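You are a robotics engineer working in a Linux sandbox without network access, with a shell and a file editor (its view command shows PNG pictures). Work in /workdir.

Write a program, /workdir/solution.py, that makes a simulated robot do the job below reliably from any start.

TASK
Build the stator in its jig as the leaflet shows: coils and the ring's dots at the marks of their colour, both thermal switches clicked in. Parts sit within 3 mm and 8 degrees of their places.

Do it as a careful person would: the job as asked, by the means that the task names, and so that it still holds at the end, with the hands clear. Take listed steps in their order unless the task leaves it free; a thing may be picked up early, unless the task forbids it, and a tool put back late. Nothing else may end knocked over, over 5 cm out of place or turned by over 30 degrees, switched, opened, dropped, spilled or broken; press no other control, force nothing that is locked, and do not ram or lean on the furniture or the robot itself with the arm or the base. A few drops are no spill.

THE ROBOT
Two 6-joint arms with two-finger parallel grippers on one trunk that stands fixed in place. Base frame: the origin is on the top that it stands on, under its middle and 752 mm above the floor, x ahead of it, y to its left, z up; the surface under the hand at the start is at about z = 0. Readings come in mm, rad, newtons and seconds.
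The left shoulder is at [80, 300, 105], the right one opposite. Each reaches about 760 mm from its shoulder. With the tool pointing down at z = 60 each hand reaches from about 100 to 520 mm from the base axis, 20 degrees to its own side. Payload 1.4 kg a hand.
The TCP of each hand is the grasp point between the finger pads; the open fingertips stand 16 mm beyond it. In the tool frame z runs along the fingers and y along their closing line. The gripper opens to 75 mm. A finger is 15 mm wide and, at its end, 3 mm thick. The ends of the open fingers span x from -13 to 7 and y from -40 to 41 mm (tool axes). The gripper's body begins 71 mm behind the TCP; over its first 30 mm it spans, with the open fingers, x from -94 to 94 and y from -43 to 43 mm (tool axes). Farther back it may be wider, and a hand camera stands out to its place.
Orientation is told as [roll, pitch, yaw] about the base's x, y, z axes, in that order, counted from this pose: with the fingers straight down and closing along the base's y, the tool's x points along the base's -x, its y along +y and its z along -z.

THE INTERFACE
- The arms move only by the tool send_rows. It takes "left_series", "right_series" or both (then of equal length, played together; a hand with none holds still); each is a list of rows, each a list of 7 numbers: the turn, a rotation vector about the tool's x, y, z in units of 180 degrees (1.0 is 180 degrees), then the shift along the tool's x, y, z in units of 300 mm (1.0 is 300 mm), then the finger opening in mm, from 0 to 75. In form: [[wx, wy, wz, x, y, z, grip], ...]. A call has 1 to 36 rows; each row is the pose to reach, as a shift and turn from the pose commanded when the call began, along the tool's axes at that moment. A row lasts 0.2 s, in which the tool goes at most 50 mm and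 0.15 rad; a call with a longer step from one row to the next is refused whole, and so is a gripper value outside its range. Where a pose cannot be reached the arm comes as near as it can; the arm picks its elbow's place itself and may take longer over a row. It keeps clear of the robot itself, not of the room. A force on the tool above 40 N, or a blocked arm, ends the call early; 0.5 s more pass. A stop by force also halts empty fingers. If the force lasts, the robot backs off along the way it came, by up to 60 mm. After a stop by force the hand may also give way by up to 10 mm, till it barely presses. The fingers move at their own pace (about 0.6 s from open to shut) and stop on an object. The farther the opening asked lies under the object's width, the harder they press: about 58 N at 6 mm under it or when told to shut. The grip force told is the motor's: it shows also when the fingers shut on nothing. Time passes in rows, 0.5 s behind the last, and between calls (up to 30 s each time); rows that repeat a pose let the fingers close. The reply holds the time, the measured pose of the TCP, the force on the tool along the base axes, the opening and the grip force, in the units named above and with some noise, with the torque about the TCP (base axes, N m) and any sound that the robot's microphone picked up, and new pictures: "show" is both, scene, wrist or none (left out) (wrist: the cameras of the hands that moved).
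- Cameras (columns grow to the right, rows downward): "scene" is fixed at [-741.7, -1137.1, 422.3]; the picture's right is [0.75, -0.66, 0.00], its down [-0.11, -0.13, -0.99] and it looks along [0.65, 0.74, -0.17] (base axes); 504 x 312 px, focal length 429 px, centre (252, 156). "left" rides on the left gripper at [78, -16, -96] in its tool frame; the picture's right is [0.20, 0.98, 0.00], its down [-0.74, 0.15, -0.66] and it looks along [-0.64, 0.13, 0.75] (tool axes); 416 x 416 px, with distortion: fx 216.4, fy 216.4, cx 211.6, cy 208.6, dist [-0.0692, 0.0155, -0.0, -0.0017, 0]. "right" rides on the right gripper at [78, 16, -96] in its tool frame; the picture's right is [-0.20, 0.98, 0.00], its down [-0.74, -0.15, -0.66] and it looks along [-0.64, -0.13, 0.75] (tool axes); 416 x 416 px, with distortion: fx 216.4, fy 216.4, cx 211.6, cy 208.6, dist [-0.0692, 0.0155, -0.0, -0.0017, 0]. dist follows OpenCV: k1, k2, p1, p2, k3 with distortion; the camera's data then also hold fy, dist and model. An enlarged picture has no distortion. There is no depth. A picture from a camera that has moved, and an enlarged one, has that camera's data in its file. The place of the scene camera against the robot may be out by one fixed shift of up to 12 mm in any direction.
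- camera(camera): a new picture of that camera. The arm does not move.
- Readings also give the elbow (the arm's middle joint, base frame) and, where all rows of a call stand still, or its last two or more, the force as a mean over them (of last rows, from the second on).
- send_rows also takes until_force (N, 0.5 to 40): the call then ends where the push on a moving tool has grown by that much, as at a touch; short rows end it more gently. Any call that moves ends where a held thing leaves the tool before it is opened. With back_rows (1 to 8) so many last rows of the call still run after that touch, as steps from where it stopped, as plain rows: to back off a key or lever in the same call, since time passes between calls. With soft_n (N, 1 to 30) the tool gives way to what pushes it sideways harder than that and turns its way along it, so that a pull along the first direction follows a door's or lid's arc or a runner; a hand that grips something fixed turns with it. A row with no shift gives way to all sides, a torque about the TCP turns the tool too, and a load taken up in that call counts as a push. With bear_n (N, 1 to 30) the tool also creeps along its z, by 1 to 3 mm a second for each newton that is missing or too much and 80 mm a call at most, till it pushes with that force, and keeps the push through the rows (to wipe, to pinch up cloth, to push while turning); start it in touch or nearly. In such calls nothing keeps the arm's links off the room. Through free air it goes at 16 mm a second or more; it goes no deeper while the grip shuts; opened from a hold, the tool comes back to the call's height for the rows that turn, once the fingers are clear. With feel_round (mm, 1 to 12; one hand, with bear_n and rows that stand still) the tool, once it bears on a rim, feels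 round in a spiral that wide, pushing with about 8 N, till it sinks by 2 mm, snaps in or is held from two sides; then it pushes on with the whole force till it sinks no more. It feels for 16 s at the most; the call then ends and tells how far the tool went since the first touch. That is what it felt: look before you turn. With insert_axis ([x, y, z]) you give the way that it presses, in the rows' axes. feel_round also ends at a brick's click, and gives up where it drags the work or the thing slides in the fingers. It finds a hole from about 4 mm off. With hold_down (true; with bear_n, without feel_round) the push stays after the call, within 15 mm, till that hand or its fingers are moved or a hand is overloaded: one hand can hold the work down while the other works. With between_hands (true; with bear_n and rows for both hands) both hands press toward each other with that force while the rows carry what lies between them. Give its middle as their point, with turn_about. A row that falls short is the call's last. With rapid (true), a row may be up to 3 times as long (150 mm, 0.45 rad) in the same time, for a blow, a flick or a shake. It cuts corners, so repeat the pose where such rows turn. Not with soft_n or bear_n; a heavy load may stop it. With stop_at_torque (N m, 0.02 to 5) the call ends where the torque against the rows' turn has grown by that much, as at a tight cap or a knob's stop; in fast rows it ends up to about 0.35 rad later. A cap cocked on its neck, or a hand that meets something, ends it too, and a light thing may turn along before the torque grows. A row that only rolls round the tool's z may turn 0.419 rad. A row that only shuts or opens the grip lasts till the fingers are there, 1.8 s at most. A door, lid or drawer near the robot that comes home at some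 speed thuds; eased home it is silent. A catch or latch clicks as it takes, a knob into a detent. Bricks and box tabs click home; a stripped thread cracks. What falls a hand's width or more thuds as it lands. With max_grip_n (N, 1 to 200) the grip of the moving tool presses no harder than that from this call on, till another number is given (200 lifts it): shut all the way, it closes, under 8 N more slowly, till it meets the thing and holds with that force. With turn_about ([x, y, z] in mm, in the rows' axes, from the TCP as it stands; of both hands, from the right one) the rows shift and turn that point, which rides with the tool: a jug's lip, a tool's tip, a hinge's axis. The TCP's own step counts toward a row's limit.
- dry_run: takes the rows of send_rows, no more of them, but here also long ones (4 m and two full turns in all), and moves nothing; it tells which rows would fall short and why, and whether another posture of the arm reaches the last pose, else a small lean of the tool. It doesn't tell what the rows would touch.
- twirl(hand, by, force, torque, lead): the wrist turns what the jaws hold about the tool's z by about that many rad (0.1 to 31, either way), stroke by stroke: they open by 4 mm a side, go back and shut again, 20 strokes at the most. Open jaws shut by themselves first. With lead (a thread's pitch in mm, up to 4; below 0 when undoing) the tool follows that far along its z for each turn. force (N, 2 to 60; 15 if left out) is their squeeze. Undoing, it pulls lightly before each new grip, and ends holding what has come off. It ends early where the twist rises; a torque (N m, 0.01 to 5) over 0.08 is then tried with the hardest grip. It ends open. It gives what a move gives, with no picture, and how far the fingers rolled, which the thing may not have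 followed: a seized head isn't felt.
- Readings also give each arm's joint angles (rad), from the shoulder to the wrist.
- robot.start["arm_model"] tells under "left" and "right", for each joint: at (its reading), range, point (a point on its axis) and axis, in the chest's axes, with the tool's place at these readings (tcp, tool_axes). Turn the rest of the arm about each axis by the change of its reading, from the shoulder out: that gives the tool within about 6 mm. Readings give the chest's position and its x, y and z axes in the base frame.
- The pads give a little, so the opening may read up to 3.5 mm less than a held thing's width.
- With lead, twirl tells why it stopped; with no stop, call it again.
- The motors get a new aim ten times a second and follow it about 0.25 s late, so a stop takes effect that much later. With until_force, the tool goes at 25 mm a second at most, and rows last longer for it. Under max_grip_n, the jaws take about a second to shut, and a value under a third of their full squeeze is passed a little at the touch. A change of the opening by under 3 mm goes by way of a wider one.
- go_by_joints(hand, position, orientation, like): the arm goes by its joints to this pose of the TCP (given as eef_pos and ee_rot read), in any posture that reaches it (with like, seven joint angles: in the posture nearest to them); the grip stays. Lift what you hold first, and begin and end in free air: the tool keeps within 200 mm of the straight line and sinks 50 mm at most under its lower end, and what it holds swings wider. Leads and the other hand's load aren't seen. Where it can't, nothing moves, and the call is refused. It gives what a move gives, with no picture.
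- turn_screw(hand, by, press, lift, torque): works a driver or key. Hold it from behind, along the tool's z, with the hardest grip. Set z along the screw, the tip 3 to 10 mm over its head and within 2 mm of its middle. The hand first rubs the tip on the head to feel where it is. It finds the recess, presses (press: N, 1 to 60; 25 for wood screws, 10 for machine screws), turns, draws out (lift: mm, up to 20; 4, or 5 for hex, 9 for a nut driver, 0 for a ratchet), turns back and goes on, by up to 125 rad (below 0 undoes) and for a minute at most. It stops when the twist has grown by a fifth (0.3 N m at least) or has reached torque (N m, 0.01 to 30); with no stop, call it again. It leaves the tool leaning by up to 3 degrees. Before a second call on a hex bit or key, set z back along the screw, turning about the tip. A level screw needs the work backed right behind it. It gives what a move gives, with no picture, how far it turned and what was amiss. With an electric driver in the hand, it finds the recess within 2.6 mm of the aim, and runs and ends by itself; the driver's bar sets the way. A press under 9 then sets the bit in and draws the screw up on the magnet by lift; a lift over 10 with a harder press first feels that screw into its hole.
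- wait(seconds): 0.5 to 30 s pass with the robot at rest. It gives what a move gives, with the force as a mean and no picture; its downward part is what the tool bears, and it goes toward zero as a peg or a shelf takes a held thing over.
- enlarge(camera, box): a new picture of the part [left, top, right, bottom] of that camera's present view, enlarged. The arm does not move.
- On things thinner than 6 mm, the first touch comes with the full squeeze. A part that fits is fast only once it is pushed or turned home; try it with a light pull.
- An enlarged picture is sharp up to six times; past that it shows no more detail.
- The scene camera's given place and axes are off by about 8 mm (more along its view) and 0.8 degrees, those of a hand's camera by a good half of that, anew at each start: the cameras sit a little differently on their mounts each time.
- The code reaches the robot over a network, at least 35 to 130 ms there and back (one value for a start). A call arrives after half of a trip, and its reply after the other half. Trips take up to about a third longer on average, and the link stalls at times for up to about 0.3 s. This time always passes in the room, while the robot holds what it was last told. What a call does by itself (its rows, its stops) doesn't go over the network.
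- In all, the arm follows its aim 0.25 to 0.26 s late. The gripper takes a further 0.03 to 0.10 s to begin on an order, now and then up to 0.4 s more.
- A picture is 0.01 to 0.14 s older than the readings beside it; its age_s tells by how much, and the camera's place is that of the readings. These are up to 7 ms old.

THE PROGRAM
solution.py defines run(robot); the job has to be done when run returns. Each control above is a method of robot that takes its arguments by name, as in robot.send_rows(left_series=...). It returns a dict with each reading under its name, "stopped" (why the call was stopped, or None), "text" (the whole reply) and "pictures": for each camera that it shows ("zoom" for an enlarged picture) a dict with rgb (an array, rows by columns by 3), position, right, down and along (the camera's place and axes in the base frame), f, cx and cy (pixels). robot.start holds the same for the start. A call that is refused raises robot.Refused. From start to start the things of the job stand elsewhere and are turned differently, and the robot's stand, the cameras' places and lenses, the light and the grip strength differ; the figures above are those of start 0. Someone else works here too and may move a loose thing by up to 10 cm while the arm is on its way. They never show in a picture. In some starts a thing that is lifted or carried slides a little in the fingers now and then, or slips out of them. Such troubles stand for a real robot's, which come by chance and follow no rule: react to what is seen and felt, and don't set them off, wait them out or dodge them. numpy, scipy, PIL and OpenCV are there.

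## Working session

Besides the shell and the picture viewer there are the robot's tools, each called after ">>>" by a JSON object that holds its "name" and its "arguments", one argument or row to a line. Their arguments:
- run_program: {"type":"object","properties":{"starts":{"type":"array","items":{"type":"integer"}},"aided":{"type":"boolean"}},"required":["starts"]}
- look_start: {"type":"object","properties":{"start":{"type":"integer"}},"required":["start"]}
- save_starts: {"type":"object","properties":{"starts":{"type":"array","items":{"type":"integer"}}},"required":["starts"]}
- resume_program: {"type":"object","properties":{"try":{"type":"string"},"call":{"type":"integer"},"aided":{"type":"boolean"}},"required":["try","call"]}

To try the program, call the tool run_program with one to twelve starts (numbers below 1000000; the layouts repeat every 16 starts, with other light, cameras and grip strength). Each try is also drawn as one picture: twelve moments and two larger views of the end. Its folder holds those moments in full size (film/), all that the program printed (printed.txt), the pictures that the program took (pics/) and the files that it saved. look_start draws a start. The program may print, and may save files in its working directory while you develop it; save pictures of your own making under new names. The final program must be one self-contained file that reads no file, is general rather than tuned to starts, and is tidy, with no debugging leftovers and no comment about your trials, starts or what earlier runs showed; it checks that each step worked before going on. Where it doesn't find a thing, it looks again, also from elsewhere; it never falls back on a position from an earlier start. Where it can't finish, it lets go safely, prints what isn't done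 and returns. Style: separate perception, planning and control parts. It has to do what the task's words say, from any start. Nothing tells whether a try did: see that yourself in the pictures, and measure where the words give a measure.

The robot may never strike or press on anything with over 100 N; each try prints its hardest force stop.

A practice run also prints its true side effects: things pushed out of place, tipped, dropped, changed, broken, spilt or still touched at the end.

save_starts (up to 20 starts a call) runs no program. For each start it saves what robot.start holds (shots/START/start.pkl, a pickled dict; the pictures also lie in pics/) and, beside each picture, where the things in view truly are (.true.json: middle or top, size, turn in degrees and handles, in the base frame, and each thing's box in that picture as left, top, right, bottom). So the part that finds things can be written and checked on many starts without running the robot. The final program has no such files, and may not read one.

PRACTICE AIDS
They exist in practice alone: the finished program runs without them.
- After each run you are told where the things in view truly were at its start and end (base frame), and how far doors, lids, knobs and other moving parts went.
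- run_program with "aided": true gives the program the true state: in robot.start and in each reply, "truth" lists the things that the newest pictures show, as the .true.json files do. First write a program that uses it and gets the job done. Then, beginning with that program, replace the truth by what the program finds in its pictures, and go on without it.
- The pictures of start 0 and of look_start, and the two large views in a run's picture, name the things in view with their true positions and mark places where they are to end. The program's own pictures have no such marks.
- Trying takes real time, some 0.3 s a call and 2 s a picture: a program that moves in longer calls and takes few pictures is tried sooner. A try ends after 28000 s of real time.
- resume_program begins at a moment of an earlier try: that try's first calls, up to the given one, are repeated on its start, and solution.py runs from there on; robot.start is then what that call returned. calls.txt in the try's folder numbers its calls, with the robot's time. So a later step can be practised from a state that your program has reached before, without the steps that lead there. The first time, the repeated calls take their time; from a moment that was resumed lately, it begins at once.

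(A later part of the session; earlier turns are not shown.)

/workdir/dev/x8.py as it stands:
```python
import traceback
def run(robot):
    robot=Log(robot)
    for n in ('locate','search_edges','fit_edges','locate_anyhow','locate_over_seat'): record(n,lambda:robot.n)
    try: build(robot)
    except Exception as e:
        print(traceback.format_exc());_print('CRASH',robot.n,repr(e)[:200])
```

View /workdir/pics/m.png

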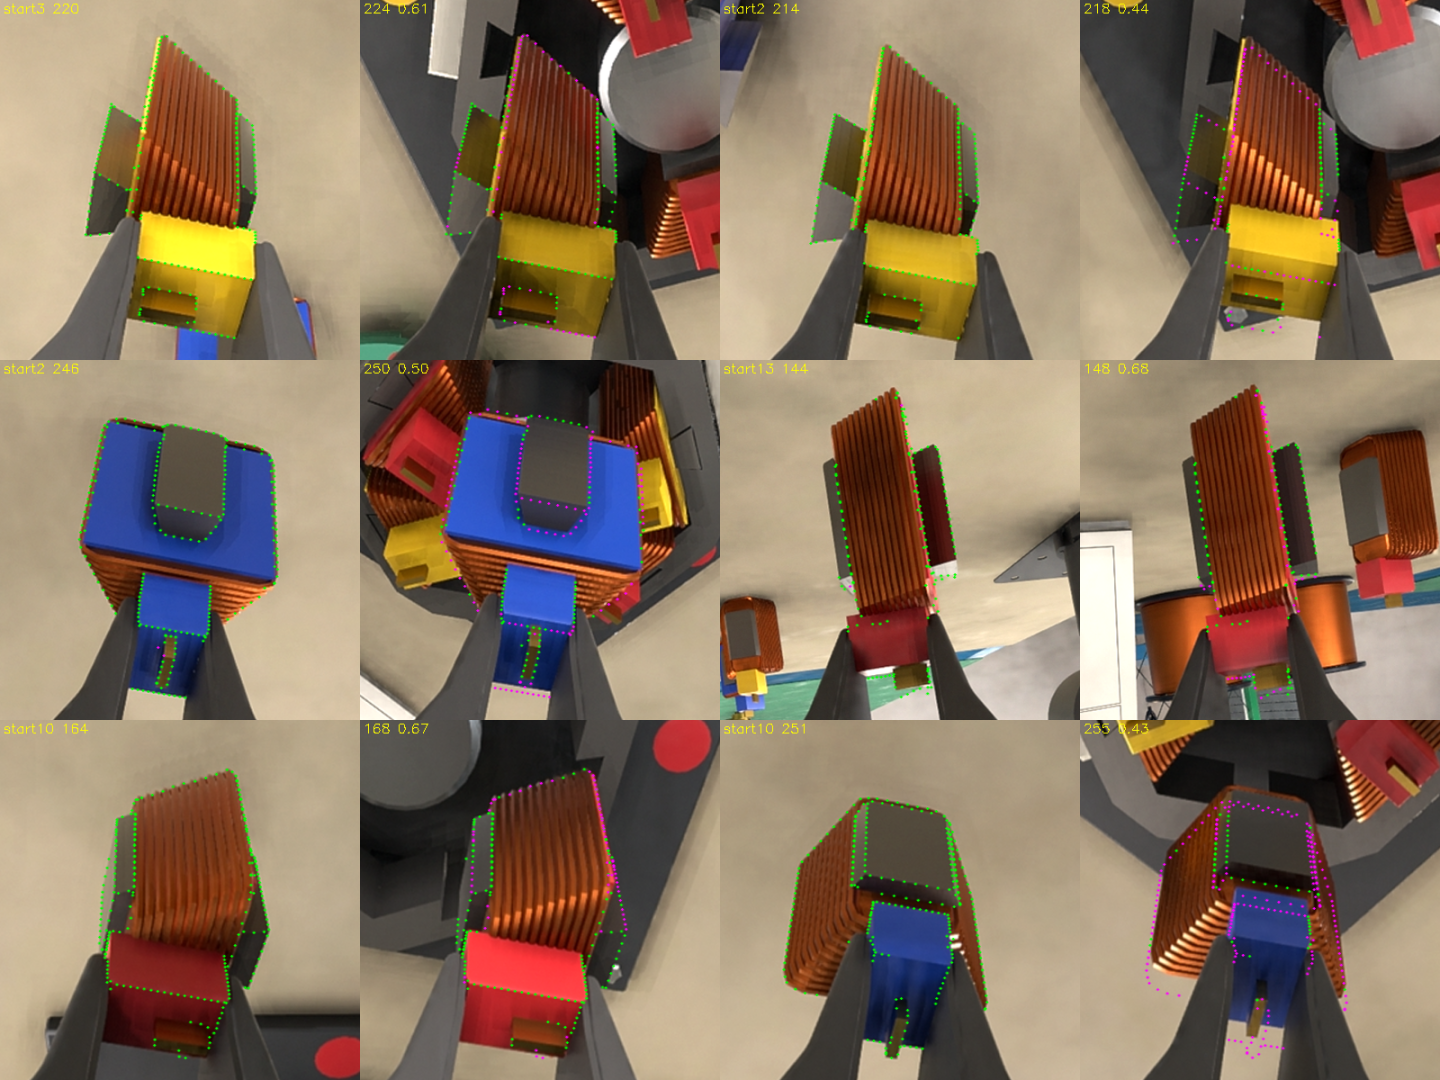

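```bash
cd /workdir && wc -l src/*.py dev/x8.py mk.sh && cat mk.sh && cat src/a_geometry.py src/b_shapes.py
```

```text
   100 src/a_geometry.py
   207 src/b_shapes.py
   158 src/c_arm.py
   506 src/d_perception.py
   494 src/e_planning.py
   168 src/f_control.py
   601 src/g_job.py
     7 dev/x8.py
     2 mk.sh
  2243 total
#!/bin/sh
cd /workdir; cat src/[a-h]_*.py dev/rec.py dev/tail0.py "$@" > solution.py; python3 -m py_compile solution.py
"""Builds the stator in its jig: yoke, six coils, six wedges, link ring, two thermal switches.

Lengths are in mm, angles in rad, poses are 4 x 4 matrices. The world frame lies close to the
robot's base frame, with the bench top at z = 0. The file has these parts: geometry, shapes,
arm model, perception, planning, control, and the job itself.
"""
import contextlib
import copy
import functools
import itertools

import cv2
import numpy as np
from scipy.sparse.csgraph import dijkstra
from scipy.spatial import ConvexHull
from scipy.spatial.transform import Rotation

# ======================================================================================
# Geometry
# ======================================================================================

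X, Y, Z = np.eye(3)
DEG = np.pi / 180
DOWN = np.diag([-1.0, 1.0, -1.0])  # the tool's axes with the fingers straight down


def unit(v):
    return v / (np.linalg.norm(v, axis=-1, keepdims=True) + 1e-12)


def skew(a):
    return np.array([[0, -a[2], a[1]], [a[2], 0, -a[0]], [-a[1], a[0], 0]])


def spin(axis, angle):
    k = skew(axis)
    return np.eye(3) + np.sin(angle) * k + (1 - np.cos(angle)) * k @ k


def frame(rotation=np.eye(3), position=(0, 0, 0)):
    pose = np.eye(4)
    pose[:3, :3], pose[:3, 3] = rotation, position
    return pose


def shift(x=0.0, y=0.0, z=0.0):
    return frame(position=(x, y, z))


def turn(axis, angle, about=np.zeros(3)):
    rotation = spin(axis, angle)
    return frame(rotation, about - rotation @ about)


def inverse(pose):
    return frame(pose[:3, :3].T, -pose[:3, :3].T @ pose[:3, 3])


def apply(pose, points):
    return np.asarray(points) @ pose[:3, :3].T + pose[:3, 3]


def from_twist(twist):
    """Pose from a shift and a rotation vector."""
    return frame(Rotation.from_rotvec(twist[3:]).as_matrix(), twist[:3])


def to_twist(pose):
    return np.r_[pose[:3, 3], Rotation.from_matrix(pose[:3, :3]).as_rotvec()]


def lever(pose, point):
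    """Maps a small twist in the axes of a pose to the shift of a point and a turn, in world axes."""
    rotation = pose[:3, :3]
    return np.block([[rotation, -skew(point - pose[:3, 3]) @ rotation], [np.zeros((3, 3)), rotation]])


def heading(pose):
    return np.arctan2(pose[1, 0], pose[0, 0])


def apart(a, b):
    """Distance of two points seen from above."""
    return np.hypot(a[0] - b[0], a[1] - b[1])


def angle_between(a, b):
    return np.arccos(np.clip((np.sum(a[:3, :3] * b[:3, :3]) - 1) / 2, -1, 1))


def tipped(start, end):
    """The least rotation that takes one direction to another."""
    return Rotation.align_vectors([end], [start])[0].as_matrix()


def certainty(*spreads):
    """Information matrix of independent errors."""
    return np.diag(1 / np.square(np.array(spreads, float)))


# ======================================================================================
# Shapes: every thing is a set of painted convex solids
# ======================================================================================

PAINTS = {  # usual colour, and how far its tint strays (see tint)
    'bench': ((146, 132, 108), (.025, .025, .25)), 'plate': ((48, 48, 48), (.04, .04, .25)),
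    'red': ((161, 41, 43), (.2, .08, .25)), 'yellow': ((194, 157, 36), (.05, .22, .22)),
    'blue': ((40, 66, 145), (.14, .12, .25)), 'white': ((190, 184, 168), (.03, .035, .3)),
    'steel': ((72, 71, 66), (.04, .04, .45)), 'iron': ((64, 61, 57), (.05, .05, .4)),
    'copper': ((94, 41, 13), (.15, .2, .3)), 'brass': ((110, 85, 35), (.2, .3, .4)),
    'green': ((58, 119, 94), (.15, .06, .35)), 'black': ((42, 43, 43), (.06, .06, .4)),
    'orange': ((185, 88, 40), (.08, .1, .2)), 'tin': ((101, 91, 74), (.04, .04, .25)),
    'finger': ((66, 66, 68), (.04, .04, .3))}
PAINT_NAMES = list(PAINTS)
ALBEDO, STRAY = np.array(list(PAINTS.values()), np.float32).transpose(1, 0, 2)
CREASED = np.isin(PAINT_NAMES, ('red', 'yellow', 'blue', 'white', 'iron', 'black', 'orange'))  # their folds show
COLOURS = ('red', 'yellow', 'blue')
PLATE_TOP = 8.0
MARK_RADIUS = 72.0
FINGERTIP = 14.0  # from the TCP to the end of the fingers


class Body:
    """Solids given as (corners, paint, spacing of the edge samples or 0 for none)."""

    def __init__(self, solids):
        self.corners = np.vstack([corners for corners, _, _ in solids])
        self.centre = (self.corners.min(0) + self.corners.max(0)) / 2
        self.radius = np.linalg.norm(self.corners - self.centre, axis=1).max()
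        self.solids, samples, outline = [], [], [self.corners]
        for corners, paint, spacing in solids:
            planes = ConvexHull(corners).equations
            planes = planes[np.unique(planes.round(5) + 0.0, axis=0, return_index=True)[1]]
            middle = corners.mean(0)
            self.solids.append((planes, PAINT_NAMES.index(paint), middle,
                                np.linalg.norm(corners - middle, axis=1).max()))
            if spacing:
                samples += self._edge_samples(corners, planes, spacing)
            outline += [sample[0] for sample in self._edge_samples(corners, planes, 2 * spacing or self.radius / 12)]
        self.outline = np.unique(np.vstack(outline).round(), axis=0, return_index=True)[1]
        self.outline = np.vstack(outline)[self.outline]
        samples = np.array(samples).reshape(-1, 4, 3)
        self.points, self.tangents, self.faces = samples[:, 0], samples[:, 1], samples[:, 2:]
        self.shown_at = self.points  # where the samples show in pictures

    @staticmethod
    def _edge_samples(corners, planes, spacing):
        on = abs(corners @ planes[:, :3].T + planes[:, 3]) < 2e-3
        is_decal = np.ptp(corners[:, 2]) < 0.2
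        samples = []
        for i, j in zip(*np.nonzero(np.triu(on.astype(int) @ on.T == 2, 1))):
            edge = corners[j] - corners[i]
            length = np.linalg.norm(edge)
            if length < 0.8 or is_decal and corners[i, 2] < corners[:, 2].max():
                continue
            count = max(1, round(length / spacing))
            samples += [[corners[i] + edge * (k + 0.5) / count, edge / length, *planes[on[i] & on[j], :3]]
                        for k in range(count)]
        return samples

    def clearance(self, points, limit):
        """Lower bound of the distance from the points to the body, at most the limit."""
        points = points[np.linalg.norm(points - self.centre, axis=1) < self.radius + limit]
        if not len(points):
            return limit
        return min(limit, *((points @ planes[:, :3].T + planes[:, 3]).max(1).min() for planes, *_ in self.solids))


def prism(outline, bottom, top):
    return np.array([[x, y, z] for z in (bottom, top) for x, y in outline], float)


def box(x0, x1, y0, y1, z0, z1):
    return prism([(x0, y0), (x1, y0), (x1, y1), (x0, y1)], z0, z1)


def taper(x0, half0, x1, half1, z0, z1):
    return prism([(x0, -half0), (x1, -half1), (x1, half1), (x0, half0)], z0, z1)


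def circle(radius, count, x=0.0):
    angles = np.arange(count) * 2 * np.pi / count
    return np.c_[x + radius * np.cos(angles), radius * np.sin(angles)]


def turned(corners, degrees):
    return corners @ spin(Z, degrees * DEG).T


@functools.cache
def jig_body(marks):
    """Origin on the plate's top; mark k lies at k * 60 degrees."""
    solids = [(box(-81.1, 81.1, -81.1, 81.1, -PLATE_TOP, 0), 'plate', 0),
              (np.vstack([prism(circle(18.5, 24), 0, 33), prism(circle(16.5, 24), 33, 35)[24:]]), 'steel', 0)]
    for k, colour in enumerate(marks):
        solids += [(turned(prism(circle(7.5, 20, MARK_RADIUS), 0, 0.05), 60 * k), colour, 3),
                   (turned(box(44.7, 50.9, -5, 5, 0, 9), 60 * k + 30), 'iron', 0)]
    block = np.vstack([box(51.5, 60, -17, 17, 0, 17.5), box(53.5, 58, -15, 15, 17.5, 19.5)[4:]])
    return Body(solids + [(turned(block, angle), 'white', 0) for angle in (60, 180, 300)])


def yoke_body():
    """A hexagonal ring with a dovetail slot in the middle of each side."""
    slope, corner = np.tan(30 * DEG), (55 * np.cos(30 * DEG), 27.5)
    back = [(46, -46 * slope), (corner[0], -corner[1]), (51, -21.7), (51, 21.7), corner, (46, 46 * slope)]
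    cheeks = [[(40, s * 4.6), (46, s * 6.75), (46, s * 46 * slope), (40, s * 40 * slope)] for s in (1, -1)]
    return Body([(turned(prism(outline, 0, 28), 60 * k), 'iron', 3) for k in range(6) for outline in [back] + cheeks])


def coil_body(colour):
    """Origin under the tab, x toward the dovetail."""
    winding = np.vstack([taper(-5.95, 9.27, 10.4, 18.22, 3.1, 42.9), taper(-5.95, 6.17, 10.4, 15.12, 0, 46)])
    return Body([(winding, 'copper', 2), (box(11, 11.2, -17.37, 17.37, 4, 42.2), colour, 4),
                 (taper(11.2, 3.9, 17.4, 6.23, 9.4, 37.1), 'iron', 1.5),
                 (taper(-8.97, 7.6, -5.95, 9.27, 9.4, 37.1), 'iron', 2),
                 (box(-8.96, 8.96, -5.96, 5.96, 44.8, 57.7), colour, 1), (box(-1, 6.95, -0.9, 0.9, 57.7, 63), 'brass', 1.5)])


@functools.cache
def ring_body(marks):
    outer, inner = circle(41, 24), circle(15, 24)
    solids = [(prism([inner[k], outer[k], outer[k - 1], inner[k - 1]], 11, 16), 'green', 5) for k in range(24)]
    solids += [(turned(piece, 60 * k + 30), 'green', 0) for k in range(6)
               for piece in (taper(13.5, 7.8, 37.5, 21.6, 6, 11), taper(13.5, 7.8, 16, 9.2, 0, 6))]
    solids += [(turned(prism(circle(5.23, 16, 33), 16, 16.05), 60 * k), c, 2) for k, c in enumerate(marks)]
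    walls = [box(20.6, 23.63, -11.4, 11.4, 16, 24), box(32.37, 35.4, -11.4, 11.4, 16, 24),
             box(23.63, 32.37, 8.38, 11.4, 16, 24), box(23.63, 32.37, -11.4, -8.38, 16, 24)]
    return Body(solids + [(turned(wall, angle), 'black', 2) for angle in (90, 270) for wall in walls])


def finger_body(side):
    levels = [(FINGERTIP, -4.6, 6.75, -0.15, 2.86), (-11.8, -28, 6.9, 0.65, 7.15), (-55, -64.5, 6.6, 3.1, 25.25)]
    rings = [[(x, side * y, z) for x in (x0, x1) for y in (y0, y1)] for z, x0, x1, y0, y1 in levels]
    return Body([(np.array(a + b), 'finger', spacing) for a, b, spacing in zip(rings, rings[1:], (1.5, 3))])


YOKE = yoke_body()
COILS = {colour: coil_body(colour) for colour in COLOURS}
WEDGE = Body([(box(-12.1, 12.1, -2.34, 2.34, 0, 57.6), 'white', 1.5)])
SWITCH = Body([(box(-7.9, 7.9, -3.95, 3.95, 0, 12.7), 'tin', 1), (box(-7.9, 7.9, -3.95, 3.95, 12.7, 23.5), 'orange', 1)])
RACK = Body([(box(-19.9, 19.9, -125, 125, 0, 3.3), 'plate', 5), (box(-18.7, 18.7, -105, 105, 3.3, 18.6), 'plate', 5)])
RACK_SLOTS = [shift(0, 36 * k - 90, 4) for k in range(6)]
FINGERS = {side: finger_body(side) for side in (1, -1)}
PALM = Body([(box(-93, 7, -62, 62, -101, -55), 'finger', 0)])
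CAMERA_ARM = [(5, -150), (5, -110), (87, -84), (105, -112), (85, -142)]
WRIST = Body([(np.array([(x, y, z) for x, z in CAMERA_ARM for y in (-42, 42)], float), 'finger', 0),
              (box(-90, 7, -45, 45, -250, -101), 'finger', 0)])
MAST = Body([(prism(circle(50, 12), 0, 77), 'steel', 0),
             (np.vstack([prism(circle(20, 8, 10), 77, 77), prism(circle(20, 8, -162), 500, 500)]), 'steel', 0)])
PARKED_ARM = Body([(box(-65, 65, -50, 50, 60, 440), 'finger', 0), (box(65, 290, -70, 70, 125, 470), 'finger', 0)])


def hand_scene(tool, opening):
    """The hand as (body, pose) pairs, fingers first."""
    return [(body, tool @ shift(y=side * opening / 2)) for side, body in FINGERS.items()] + [(PALM, tool)]


def hand_bulk(tool, opening):
    return hand_scene(tool, opening) + [(WRIST, tool)]


def gap(movers, others, limit):
    """Least distance between two lists of (body, pose) pairs, at most the limit."""
    for (a, pose_a), (b, pose_b) in itertools.product(movers, others):
        between = inverse(pose_b) @ pose_a
        if np.linalg.norm(apply(between, a.centre) - b.centre) < a.radius + b.radius + limit:
            limit = b.clearance(apply(between, a.outline), limit)
            limit = a.clearance(apply(inverse(between), b.outline), limit)
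    return limit


def lowest(scene):
    return min(apply(pose, body.corners)[:, 2].min() for body, pose in scene)


def highest(scene):
    return max(apply(pose, body.corners)[:, 2].max() for body, pose in scene)


def cast(scene, origin, rays):
    """Casts unit rays into a scene of (body, pose) pairs over the bench: range, paint, normal, index."""
    reach, paints = np.full(len(rays), 1e4), np.zeros(len(rays), int)
    normals, owners = np.tile(Z, (len(rays), 1)), np.full(len(rays), -1)

    def toward(directions, centre, radius):
        gap = centre @ centre - radius ** 2
        return directions @ centre > np.sqrt(gap) if gap > 0 else np.ones(len(directions), bool)

    for index, (body, pose) in enumerate(scene):
        start, local = (origin - pose[:3, 3]) @ pose[:3, :3], rays @ pose[:3, :3]
        near = np.nonzero(toward(local, body.centre - start, body.radius))[0]
        local = local[near]
        for planes, paint, middle, radius in body.solids if len(near) else ():
            aimed = toward(local, middle - start, radius)
            if not aimed.any():
                continue
            slopes = local[aimed] @ planes[:, :3].T + 1e-12
            ranges = -(planes[:, :3] @ start + planes[:, 3]) / slopes
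            entries = np.where(slopes < 0, ranges, -1e9)
            entry, chosen = entries.max(1), near[aimed]
            hit = (entry < np.where(slopes > 0, ranges, 1e9).min(1)) & (entry > 0) & (entry < reach[chosen])
            chosen = chosen[hit]
            reach[chosen], paints[chosen], owners[chosen] = entry[hit], paint, index
            normals[chosen] = planes[entries[hit].argmax(1), :3] @ pose[:3, :3].T
    return reach, paints, normals, owners
```

```bash
cd /workdir && cat src/g_job.py dev/x8.py
```

```text
# ======================================================================================
# The job
# ======================================================================================

SLIPS = twist_grid(np.arange(-7, 7.1), 0, np.arange(-5, 10.1), 0, np.arange(-15, 15.1, 1.5) * DEG, 0)
NUDGES = twist_grid(np.arange(-6, 6.1), np.arange(-6, 6.1), 0, 0, 0, np.arange(-6, 6.1, 2) * DEG)
PRESS = (.3, .6, 1, 1, 1, 1, 1, 1, 1)  # the share of the full push, row by row


class Cell:
    """The robot at its bench: moves the arms about and keeps the picture of the bench up to date."""

    def __init__(self, robot):
        self.arms = {side: Arm(robot, side) for side in SIDES}
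        self.bench = Bench()
        self.busy = set(SIDES)  # the arms that are not parked

    @property
    def models(self):
        return {side: arm.model for side, arm in self.arms.items()}

    @property
    def arms_in_turn(self):
        return sorted(self.arms.values(), key=lambda arm: arm.side not in self.busy)

    def body_of(self, kind):
        return {'yoke': YOKE, 'wedge': WEDGE, 'switch': SWITCH, 'ring': ring_body(self.bench.marks), **COILS}[kind]

    # ---- Getting about ----

    def travel(self, arm, goal, opening=None, shake=0.0):
        """Takes an arm to some joint angles, once the other one is out of the way."""
        for side in self.busy - {arm.side}:
            self.park(self.arms[side])
        self.busy.add(arm.side)
        self._follow_route(arm, goal, opening, shake)

    def park(self, arm):
        self._follow_route(arm, overlook(arm.model, self.bench.parking(arm.side), PARKING_RADIUS))
        self.busy.discard(arm.side)

    def _follow_route(self, arm, goal, opening=None, shake=0.0):
        waypoints = route(arm.model, self.bench, arm.joints, goal, max(opening or 0, arm.width), arm.load)
        if waypoints is None:
            raise Failure('no free way')
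        if opening is not None and opening > arm.width + 3 and lowest(hand_scene(arm.tool, 0)) < self.bench.ceiling() - 8:
            arm.go(waypoints[:3])
            waypoints = waypoints[2:] or waypoints[-1:]
        arm.go(waypoints, opening, shake)

    def visit(self, arm, stations):
        """Takes the open hand to each of some joint angles that it can get to, and yields there."""
        for joints in stations:
            try:
                self.travel(arm, joints, 75)
            except Failure as failure:
                print(' visit', failure)  #dbg
                continue
            yield

    # ---- Finding things ----

    def set_up(self):
        """Finds the jig and the leaflet, and calibrates both arms."""
        bench, sweep, sightings = self.bench, [], []

        def repose():
            for arm, picture in sweep:
                arm.pose_picture(picture)
            return [picture for _, picture in sweep]

        def sight(arm, picture):
            found = find_jig(picture, (bench.jig, bench.marks))
            if found:
                sightings.append((arm.side, picture.joints, picture.lead, inverse(picture.pose) @ found[1], found[3]))
                bench.jig = calibrate(self.models, sightings, bench.jig)

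        for arm in self.arms.values():
            pictures = []
            for bearing, opening in ((-5, 75), (-50, 40), (-32, 75), (-15, 20), (20, 60)):
                arm.go([overlook(arm.model, SIDES[arm.side] * bearing * DEG, 170)], opening)
                pictures.append(arm.look())
            arm.balance = white_balance([picture.data for picture in pictures])
            for picture in pictures:
                picture.rgb *= arm.balance
            arm.model.mount = fit_mount(pictures, arm.model.mount)
            sweep += [(arm, picture) for picture in pictures]
        bench.leaflet = find_leaflet(repose())
        finds = [find_jig(picture) for picture in repose()]
        for radius, arm, bearing in itertools.product((300, 400), self.arms.values(), (-50, -25, 0)):
            joints = overlook(arm.model, SIDES[arm.side] * bearing * DEG, radius)
            for _ in self.visit(arm, [joints] if not any(finds) and is_roomy(arm.model, bench, joints, 25) else []):
                sweep.append((arm, arm.look()))
                finds.append(find_jig(sweep[-1][1]))
        if not any(finds):
            raise Failure('the jig is nowhere to be seen')
        _, pose, bench.marks, _ = max(filter(None, finds), key=lambda entry: entry[0])
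        bench.jig, self.busy = shift(pose[0, 3], pose[1, 3], PLATE_TOP) @ turn(Z, heading(pose)), set(SIDES)
        for arm, picture in sweep:
            repose()
            sight(arm, picture)
        bench.leaflet = find_leaflet(repose())
        for arm in self.arms.values():
            for _ in self.visit(arm, calibration_poses(arm.model, bench, 10)):
                sight(arm, arm.look(bench.jig[:3, 3], 230))
        bench.leaflet = find_leaflet(repose())
        print('jig', bench.jig[:3, 3], heading(bench.jig) / DEG, ''.join(s[0][0] for s in sightings), bench.leaflet and bench.leaflet[1][:3, 3])  #dbg

    def clues(self, arm):
        """What the arm's view hints at and is not known: (kind, point, heading or None)."""
        bench, picture = self.bench, arm.look()
        known = bench.low_things() + bench.tall_things(arm.side) + picture.hand
        outlines = [clue for clue in dark_outlines(picture, picture.hand) if cast(known, picture.eye, unit(clue[1] - picture.eye)[None])[3][0] < 0]
        return [clue for clue in colour_patches(picture, known) + outlines if apart(clue[1], bench.jig[:3, 3]) < WORK_RADIUS]

    def identify(self, arm, kind, point, angle):
        """Looks for a kind of thing that stands near a point: its pose, and how sure that is."""
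        if kind == 'rack':
            bodies, size = [(RACK, np.eye(4))] + [(WEDGE, slot) for slot in RACK_SLOTS], 340
            poses, span, shown = [turn(Z, angle + k * 2.5 * DEG) for k in range(-3, 4)], 55, 1.0
        else:
            bodies, size = [(self.body_of(kind), np.eye(4))], 2 * self.body_of(kind).radius + 50
            poses, span, shown = sort_of(kind).resting_poses(0, 7.5 if kind == 'yoke' else 12), 27, 0.5
        pose, sureness = locate(arm.look(point, size), bodies, poses, point, span, self.bench.low_things(), shown)
        print(kind, point, pose[:3, 3], round(heading(pose) / DEG), round(sureness, 2))  #dbg
        return pose, sureness

    def take_stock(self, arm):
        """Notes the rack and the standing parts that show in the arm's view; goes nearer to what is doubtful."""
        bench, clues, doubts = self.bench, self.clues(arm), []
        eye, count = (arm.tool @ arm.model.mount)[:3, 3], len(bench.parts)

        def is_news(kind, point):
            fresh = [(part.body, part.pose) for part in bench.parts[count:]]
            return ((bench.rack is None if kind == 'rack' else kind in bench.missing() - {'wedge'})
                    and cast(fresh, eye, unit(point - eye)[None])[3][0] < 0
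                    and all(apart(point, part.centre) > 25 for part in bench.parts) and apart(point, bench.jig[:3, 3]) > 90)

        def note(kind, pose):
            if kind == 'rack':
                bench.rack = RACK, pose
                bench.parts += [Part('wedge', WEDGE, pose @ slot) for slot in RACK_SLOTS]
            else:
                bench.parts.append(Part(kind, self.body_of(kind), pose))

        for kind, point, angle in clues:
            if is_news(kind, point):
                pose, sureness = self.identify(arm, kind, point, angle)
                if sureness > (0.88 if kind == 'rack' else 0.55):
                    note(kind, pose)
                elif sureness > 0.2:
                    doubts.append((kind, point, pose, sureness))
        for kind, point, pose, sureness in doubts:
            if is_news(kind, point):
                place = np.r_[pose[:2, 3], point[2]]
                for _ in self.visit(arm, itertools.islice(viewpoints(arm.model, bench, place, 300 if kind == 'rack' else 220), 1)):
                    pose, sureness = self.identify(arm, kind, place, heading(pose))
                if sureness > 0.47:
                    note(kind, pose)

    def rounds(self, is_needed):
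        """Takes the arms over the bench, first near and then far, for as long as that is needed; yields each at each station."""
        for stations in ([(-5, 170), (35, 170), (35, 330), (0, 330), (-35, 330), (-45, 170), (-80, 170)],
                         [(75, 170), (120, 160), (-120, 160), (-160, 160), (-65, 300), (-20, 430), (15, 430)]):
            for arm in self.arms_in_turn:
                for bearing, radius in stations:
                    joints = overlook(arm.model, SIDES[arm.side] * bearing * DEG, radius)
                    if is_needed() and is_roomy(arm.model, self.bench, joints):
                        yield from (arm for _ in self.visit(arm, [joints]))

    def survey(self):
        for arm in self.rounds(self.bench.missing):
            self.take_stock(arm)

    def examine(self, arm, kind, point):
        """Looks from two sides for a part that may lie anyhow near a point, or have fallen into a seat; notes it."""
        bench, body, sort = self.bench, self.body_of(kind), sort_of(kind)
        for arm in sorted(self.arms.values(), key=lambda other: other is not arm):
            stations = list(itertools.islice(viewpoints(arm.model, bench, point, 210, (0.9, -0.9, 0, 1.6, -1.6)), 2))
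            if len(stations) == 2:
                break
        pictures = [arm.look(point, 2 * body.radius + 90) for _ in self.visit(arm, stations)]
        if len(pictures) < 2:
            return
        seats = [seat for seat in bench.seats(kind) if apart(seat[:3, 3], point) < 40]
        resting = [pose for index in range(len(sort.rests)) for pose in sort.resting_poses(index, 12)]
        most_tilt = np.pi if len(sort.rests) > 1 else 55 * DEG
        pose, sureness = max([locate_anyhow(pictures, body, resting, most_tilt, point, bench.low_things())]
                             + [locate_over_seat(pictures, body, seat, sort.rim + 2, bench.low_things()) for seat in seats],
                             key=lambda entry: entry[1])
        print(' examine', kind, point, sureness, pose is not None and (apply(pose, body.centre), pose[2, :3], heading(pose) / DEG), arm.robot.n)  #dbg
        if sureness > 0.45:
            part = Part(kind, body, pose)
            for seat in seats:
                error = to_twist(inverse(seat) @ pose)
                if np.hypot(*error[:2]) < 2.5 and error[2] < sort.rim - 3 and np.linalg.norm(error[3:]) < 6 * DEG:
                    part.pose, part.seated = seat, True
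            bench.parts.append(part)

    def search(self, kind):
        """Looks for the parts that have gone astray, first round the point where the last one was."""
        bench, examined = self.bench, []
        spot = bench.losses[-1][1] if bench.losses else bench.jig[:3, 3]

        def wanted():
            return bench.missing() & {kind, *(lost for lost, _ in bench.losses)}

        def follow_clues(arm):
            clues = sorted(self.clues(arm), key=lambda clue: apart(clue[1], spot))
            for lost, point, _ in [clue for clue in clues if clue[0] in wanted()][:4]:
                is_known = any(part.kind == lost and np.linalg.norm(point - part.centre) < part.body.radius for part in bench.parts[count:])
                if lost in wanted() and not is_known and all(lost != other or apart(point, place) > 20 for other, place in examined):
                    examined.append((lost, point))
                    self.examine(arm, lost, point)

        count, checked = len(bench.parts), set()
        for arm in self.arms_in_turn:
            stations = itertools.islice(viewpoints(arm.model, bench, spot * (1, 1, 0), 290), 3)
            for _ in self.visit(arm, (joints for joints in stations if wanted())):
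                for part in [part for part in bench.parts[:count] if not part.seated and apart(part.centre, spot) < 120]:
                    if part not in checked and self.is_in_view(arm, part):
                        checked.add(part)
                        if not self.inspect(arm, part):
                            bench.strike_off(part)
                            count -= 1
                follow_clues(arm)
                if kind in wanted() and bench.is_over_jig(spot) and None not in checked:
                    checked.add(None)
                    self.examine(arm, kind, min([spot] + [apply(seat, self.body_of(kind).centre) for seat in bench.seats(kind)],
                                                key=lambda point: apart(point, spot) + 60 * (point is spot)))
        for arm in self.rounds(wanted):
            follow_clues(arm)
        bench.losses = [loss for loss in bench.losses if loss[0] in bench.missing()]
        if kind in bench.missing():
            raise Failure('it is nowhere to be seen')

    # ---- Measuring ----

    def is_in_view(self, arm, part):
        tool = arm.tool
        lens = Picture(arm.lens, tool @ arm.model.mount, 1)
        return colour_agreement(lens, [(part.body, part.pose)], hand_scene(tool, arm.width) + self.bench.low_things(part))[1] > 0.65

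    def inspect(self, arm, part):
        """Corrects the pose of a loose part in the arm's view; tells whether it was there."""
        picture, origin = arm.look(part.centre, 2 * part.body.radius + 30), shift(*part.centre)
        view = picture, origin, [(part.body, inverse(origin) @ part.pose)], picture.hand + self.bench.low_things(part)
        motion, share = search_edges(view, NUDGES, certainty(2.5, 2.5, 1.2, .007, .007, .04))
        print(' inspect', round(share, 2), tw(motion))  #dbg
        if share > 0.52:
            part.pose = origin @ motion @ inverse(origin) @ part.pose
        return share > 0.52

    def find_again(self, arm, part):
        """Makes sure of a loose part's pose; one that is not there is struck off."""
        if self.inspect(arm, part):
            return
        picture = arm.look(part.centre, 2 * part.body.radius + 50)
        poses = [turn(Z, angle * DEG) @ part.pose for angle in range(0, 360, 12)]
        pose, sureness = locate(picture, [(part.body, np.eye(4))], poses, part.centre, 17, self.bench.low_things(part))
        print(' again', round(sureness, 2), tw(inverse(part.pose) @ pose))  #dbg
        if sureness < 0.55:
            self.bench.strike_off(part)
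            raise Failure('it is not where it was')
        part.pose = pose
        raise Failure('it has shifted')

    def check_hold(self, arm):
        """Measures how the part lies in the fingers."""
        load = arm.load
        load.slip = load.slip * (1, 0, 1, 0, 1, 0)
        picture = arm.look(apply(arm.tool @ load.pose, load.part.body.centre), 2 * load.part.body.radius + 25)
        view = (picture, picture.tool @ shift(*PAD), [(load.part.body, shift(*-PAD) @ load.pose)],
                picture.hand + self.bench.low_things(load.part))
        motion, share = search_edges(view, SLIPS, certainty(1.5, 0.4, 1, .008, .03, .008))
< truncated lines 276-295 >
...rs
            motion, _, share = fit_edges([view], certainty(1, 1, .2, 1e-4, 1e-4, .02), (1.5, 0.8, 0.6))
            print('   guide', round(share, 2), tw(motion))  #dbg
            if share > 0.4:
                guide.pose = guide.pose @ shift(motion[0, 3], motion[1, 3]) @ turn(Z, heading(motion))
            elif share:
                guide.confirmed = False
        return world, picture.tool

    def seat_error(self, arm, part):
        """How a part in the arm's view sits, as a twist from its seat; None if it does not show there."""
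        world, _ = self.register(arm)
        others = [(body, world @ pose) for body, pose in self.bench.low_things(part)]
        picture = arm.look(part.centre + 8 * Z, 2 * part.body.radius + 40)
        lifts = twist_grid(0, 0, np.arange(-1, min(part.sort.rim + 6, 36), 0.5), 0, 0, 0)
        motion, share = search_edges((picture, world @ part.pose, [(part.body, np.eye(4))], picture.hand + others), lifts,
                                     certainty(.5, .5, 3, .01, .01, .02))
        print(' seated', round(share, 2), tw(motion), np.array(colour_agreement(picture, [(part.body, world @ part.pose @ motion)], picture.hand + others)))  #dbg
        return to_twist(motion) if share > 0.45 else None

    # ---- Handling ----

    def pick(self, arm, part, grip):
        """Grips a part and lifts it a little."""
        def tool_at(distance):
            return drawn_back(part.pose @ grip.tool, distance)

        opening = grip.width + 11
        above = max(8, highest([(part.body, part.pose)]) + 10 - lowest(hand_scene(tool_at(0), opening)[:2]))
        self.travel(arm, arm.joints_for(tool_at(above + 10)), opening)
        self.find_again(arm, part)
        arm.go([arm.joints_for(tool_at(above))], shake=2)
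        self.find_again(arm, part)
        arm.slide(tool_at(above), tool_at(0), 5)
        aim = np.zeros(3)
        for tries_left in (2, 1, 0):
            self.inspect(arm, part)
            slip = to_twist(inverse(arm.tool @ shift(*PAD)) @ tool_at(0) @ shift(*PAD))
            print(' at grip', tw(from_twist(slip)))  #dbg
            if (abs(slip[:3]) < (3, 2.5, 2.2)).all() or not tries_left:
                break
            aim += 0.6 * slip[:3]
            arm.go([arm.joints_for(tool_at(0) @ shift(*aim))], shake=1.3)
        if grip.is_sideways and lowest(hand_scene(tool_at(0), opening)) < lowest([(part.body, part.pose)]) + 2 and part.pose[2, 2] < 0.5:
            arm.bear(arm.joints_for(tool_at(0) @ shift(*aim)), FINGERTIP * Z, [-force * Z for force in (1, 2, 2, 2, 2)], 0.5)
            slip = to_twist(inverse(arm.tool @ shift(*PAD)) @ tool_at(0) @ shift(*PAD))
            print(' touched', tw(from_twist(slip)))  #dbg
        arm.set_fingers(0)
        if arm.is_empty or abs(arm.width - grip.width) > 3.5:
            print(' width', arm.width)  #dbg
            arm.set_fingers(opening)
            arm.draw_back(30)
            raise Failure('no grip')
        start, arm.load = arm.tool, Load(part, grip, slip)
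        part.seated = part.confirmed = False
        arm.go([arm.joints_for(shift(z=z) @ start) for z in (0, 0, 5, 10, 15, 20, 30)])
        self.check_hold(arm)

    def let_go(self, arm, pose):
        """Opens the fingers round a part that has been brought to a pose, and draws back."""
        part, width = arm.load.part, arm.load.grip.width
        part.pose, part.tolls, arm.load = pose, {}, None
        arm.play([arm.joints] * 2)
        arm.set_fingers(widest_opening(self.bench, part, arm.tool, width))
        arm.draw_back(30)

    def put_down(self, arm, goal):
        """Sets the part in the fingers on the bench."""
        def tool_at(lift):
            return shift(z=lift) @ pose @ inverse(load.pose)

        load, pose, centre = arm.load, goal, apply(goal, arm.load.part.body.centre)
        self.travel(arm, arm.joints_for(tool_at(65)))
        picture = arm.look()
        if not is_vacant(picture, centre, load.part.body.radius, picture.hand + [(load.part.body, picture.tool @ load.pose)]):
            self.bench.clutter.append((Body([(prism(circle(25, 8), 0, 60), 'bench', 0)]), shift(*centre[:2])))
            raise Failure('the place is taken')
        arm.go([arm.joints_for(tool_at(z)) for z in (45, 22)], shake=1.6)
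        self.check_hold(arm)
        pose = eased(goal, load)
        foot = apply(load.pose @ inverse(pose), centre * (1, 1, 0))
        arm.slide(tool_at(22), tool_at(1), 5, foot)
        arm.bear(arm.joints_for(tool_at(0), foot), foot, [-force * Z for force in (0, 1, 2, 3, 3, 3, 3)], 0.5)
        print(' down', tw(inverse(goal) @ arm.tool @ load.pose))  #dbg
        self.let_go(arm, goal)

    def tamp(self, part, proud):
        """Presses on a seated part, which stands so many mm proud, with shut fingers; returns the arm."""
        side, grip = pressing_way(self.models, self.bench, part)
        arm, tool = self.arms[side], part.pose @ grip.tool
        tool = shift(z=min(highest([(part.body, part.pose)]), apply(tool, PAD)[2] + 9) - lowest(hand_scene(tool, 0)[:2])) @ tool
        self.travel(arm, arm.joints_for(shift(z=proud + 15) @ tool), 0, 1.6)
        world, snaps = self.register(arm)[0], arm.snaps
        arm.slide(shift(z=proud + 15) @ world @ tool, shift(z=1) @ world @ tool, 4)
        arm.bear(arm.joints_for(world @ tool), FINGERTIP * Z, [-1.3 * part.sort.push * share * Z for share in PRESS], 0.5)
        part.clicked |= arm.snaps > snaps
        arm.go([arm.joints_for(shift(z=z) @ tool) for z in (0, 5, 12, 22, proud + 22)])
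        arm.set_fingers(40)
        return arm


class Insertion:
    """Threads the part that an arm holds into a seat, down to a height above it at which it is let go."""

    def __init__(self, cell, arm, seat, release_height):
        self.cell, self.arm, self.part, self.sort = cell, arm, arm.load.part, arm.load.part.sort
        self.guide = cell.bench.guide(self.part.kind)
        self.from_guide = inverse(self.guide.pose) @ seat if self.guide else seat
        self.seat, self.release_height, self.toe = seat, release_height, np.zeros(3)
        self.aim, self.sightings = np.zeros(3), (1.2 / (0.3 + 0.25 * self.sort.weight)) ** 2

    @property
    def place(self):
        """The seat in the world as known."""
        return self.guide.pose @ self.from_guide if self.guide else self.from_guide

    def tool_at(self, pose):
        return self.seat @ shift(*self.aim) @ pose @ inverse(self.arm.load.pose)

    def joints_at(self, pose):
        return self.arm.joints_for(self.tool_at(pose), apply(self.arm.load.pose, self.toe))

    def slide(self, start, goal, pace):
        self.arm.slide(self.tool_at(start), self.tool_at(goal), pace, apply(self.arm.load.pose, self.toe))

    def offset(self, look=False):
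        """Where the toe is, from its place in the seat."""
        tool = self.arm.tool
        if look:
            world, tool = self.cell.register(self.arm, self.guide)
            self.seat = world @ self.place
        pose = inverse(self.seat) @ tool @ self.arm.load.pose
        print('  offset', look, apply(pose, self.toe) - self.toe, tw(pose)[3:], self.arm.reply[self.arm.side + '_contact_force'])  #dbg
        return apply(pose, self.toe) - self.toe

    def bear(self, joints, forces, dither=0.0):
        self.arm.bear(joints, apply(self.arm.load.pose, self.toe), np.array(forces) @ self.seat[:3, :3].T, dither)

    def is_lined_up(self, pose):
        """Looks how far the toe hangs from a pose, and learns from that unless it rests on something."""
        error = self.offset(look=True) - apply(pose, self.toe) + self.toe
        if error[2] < 3:
            self.sightings += 1
            self.aim -= np.clip(error, -5, 5) / self.sightings
        return error[2] >= 3 or np.hypot(*error[:2]) < 1.8

    def shove(self):
        """Slides the part over the rim that it rests on toward its hole, till it sinks or has passed it."""
        start, joints = self.offset(look=True), self.arm.joints
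        way = unit(-start * (1, 1, 0))
        for force in np.arange(1.0, 4.7, 0.4):
            self.bear(joints, [(force - less) * way - 5 * Z for less in (0.3, 0.2, 0.1, 0, 0)], 0.7)
            now = self.offset()
            if now[2] < start[2] - 1.8 or now @ way > 1.2 + 0.6 * force:
                break

    def enter(self, pose, entry):
        """From a pose above the seat, sets the part on the rim and gets its toe into the hole."""
        above = shift(z=3.5) @ entry
        self.slide(pose, above, 6)
        for _ in range(2):
            if self.is_lined_up(above):
                break
            self.arm.go([self.joints_at(above)], shake=1.6)
        self.bear(self.joints_at(entry), [-force * Z for force in (0, 1, 2, 3, 4, 4)])
        if self.offset()[2] > self.sort.rim - 2:
            self.shove()

    def press_home(self):
        """Pushes the part onto its seat; a switch ever harder till it clicks."""
        snaps = self.arm.snaps
        for push in (1, 1.25, 1.5):
            self.bear(self.joints_at(np.eye(4)), [-self.sort.push * push * share * Z for share in PRESS], 0.8)
            self.part.clicked = self.arm.snaps > snaps
            if self.part.kind != 'switch' or self.part.clicked or self.offset()[2] > 4:
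                break

    def descend(self):
        """Slides the part down its hole; tells whether it got there."""
        lift, jams = self.offset()[2], 0
        while jams < 2 and lift < self.sort.rim + 8:
            goal = max(self.release_height, lift - 14)
            is_last = goal == self.release_height
            self.slide(shift(z=lift), shift(z=goal), 4)
            if goal == 0:
                self.press_home()
            lift = self.offset()[2]
            if self.part.clicked or is_last and lift < goal + max(2.5, self.sort.rim / 8):
                return True
            if lift > goal + 3.5 or is_last:
                jams += 1
                if jams < 2:
                    self.shove()
                    lift = self.offset()[2]
        return False

    def run(self):
        """Leaves the part in its seat."""
        cell, arm = self.cell, self.arm
        pose = shift(z=max(cell.bench.ceiling(self.part) - self.seat[2, 3] - 6, self.sort.rim + 6))
        cell.travel(arm, self.joints_at(pose), shake=1.6)
        for mirror in ((1, 1), (1, -1)) * 2:
            self.toe, entry = self.sort.entry(mirror)
            self.is_lined_up(pose)
            cell.check_hold(arm)
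            self.enter(pose, entry)
            if self.descend():
                self.part.seated = True
                return cell.let_go(arm, self.place)
            self.slide(shift(z=self.offset()[2]), pose, 8)
        raise Failure('it does not go in')


def confirm(cell, part):
    """Looks whether a part sits in its seat, and presses it down if it stands proud or has not clicked."""
    def measured(arm):
        if apart(arm.tool[:3, 3], part.centre) < 60 and (error := cell.seat_error(arm, part)) is not None:
            return error
        for arm in cell.arms_in_turn:
            for _ in cell.visit(arm, itertools.islice(viewpoints(arm.model, cell.bench, part.centre, 170), 3)):
                if (error := cell.seat_error(arm, part)) is not None:
                    return error
        cell.bench.strike_off(part)
        raise Failure('it is not in its seat')

    error = measured(cell.arms_in_turn[0])
    for _ in range(2):
        if error[2] > 2 or part.kind == 'switch' and not part.clicked:
            error = measured(cell.tamp(part, max(0, error[2])))
    if np.linalg.norm(error[:3]) > 3 or part.kind == 'switch' and not part.clicked and error[2] > 0.7:
        part.pose, part.seated = part.pose @ from_twist(error), False
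        raise Failure('it does not sit right')
    part.confirmed = True


def free_hands(cell):
    """After a mishap, leaves the arms with empty fingers."""
    for arm in cell.arms.values():
        if arm.load and arm.is_empty:
            arm.load.part.pose = arm.tool @ arm.load.pose
            cell.bench.strike_off(arm.load.part)
            arm.load = None
        if arm.load:
            goal = parking_pose(arm.model, cell.bench, arm.load)
            if goal is None:
                raise Failure('no room to put it down')
            cell.put_down(arm, goal)


def carry(cell, kind):
    """Takes one part of a kind to its seat, or to where it can be gripped anew."""
    move = next_move(cell.models, cell.bench, kind)
    if move is None:
        for part in cell.bench.loose(kind):
            cell.bench.strike_off(part)
        raise Failure('there is no way to carry it')
    arm, part = cell.arms[move.side], move.part
    print('==', kind, move.side, move.cost, move.is_final, move.lift, move.part.centre, (move.start @ move.grip.tool)[2, :3], move.grip.width, arm.robot.n)  #dbg
    part.pose, part.tolls[move.way] = move.start, part.tolls.get(move.way, 0) + 2
    cell.pick(arm, part, move.grip)
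    if move.is_final:
        Insertion(cell, arm, move.goal, move.lift).run()
    else:
        cell.put_down(arm, move.goal)


def unfinished(bench):
    """The kinds of which some part is not known to sit right, in the leaflet's order."""
    return [kind for kind, count in WANTED.items() if sum(part.confirmed for part in bench.seated(kind)) < count]


def assemble(cell):
    """Takes one step after another till all parts sit right, or till too many steps in a row bring no progress."""
    bench, most_seated, idle_steps = cell.bench, 0, 0
    while unfinished(bench):
        kind = unfinished(bench)[0]
        try:
            free_hands(cell)
            doubtful = [part for part in bench.seated(kind) if not part.confirmed]
            if doubtful:
                confirm(cell, doubtful[0])
                CHECKPOINT(cell, 'done ' + kind)  #dbg
            elif kind in bench.missing():
                cell.search(kind)
            else:
                carry(cell, kind)
        except Failure as failure:
            print(f'{kind}: {failure}')
            MISHAP(cell, kind, failure)  #dbg
            idle_steps += 1
        seated = sum(part.confirmed for part in bench.parts)
        most_seated, idle_steps = max(most_seated, seated), 0 if seated > most_seated else idle_steps + 1
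        if idle_steps > 24:
            raise Failure(f'a {kind} could not be found, reached or fitted')


def build(robot):
    cell = Cell(robot)
    try:
        cell.set_up()
        cell.survey()
        CHECKPOINT(cell, 'survey ' + str(cell.bench.missing()))  #dbg
        assemble(cell)
    except Failure as failure:
        MISHAP(cell, 'END', failure)  #dbg
    for side in list(cell.busy):
        cell.park(cell.arms[side])
import traceback
def run(robot):
    robot=Log(robot)
    for n in ('locate','search_edges','fit_edges','locate_anyhow','locate_over_seat'): record(n,lambda:robot.n)
    try: build(robot)
    except Exception as e:
        print(traceback.format_exc());_print('CRASH',robot.n,repr(e)[:200])
```

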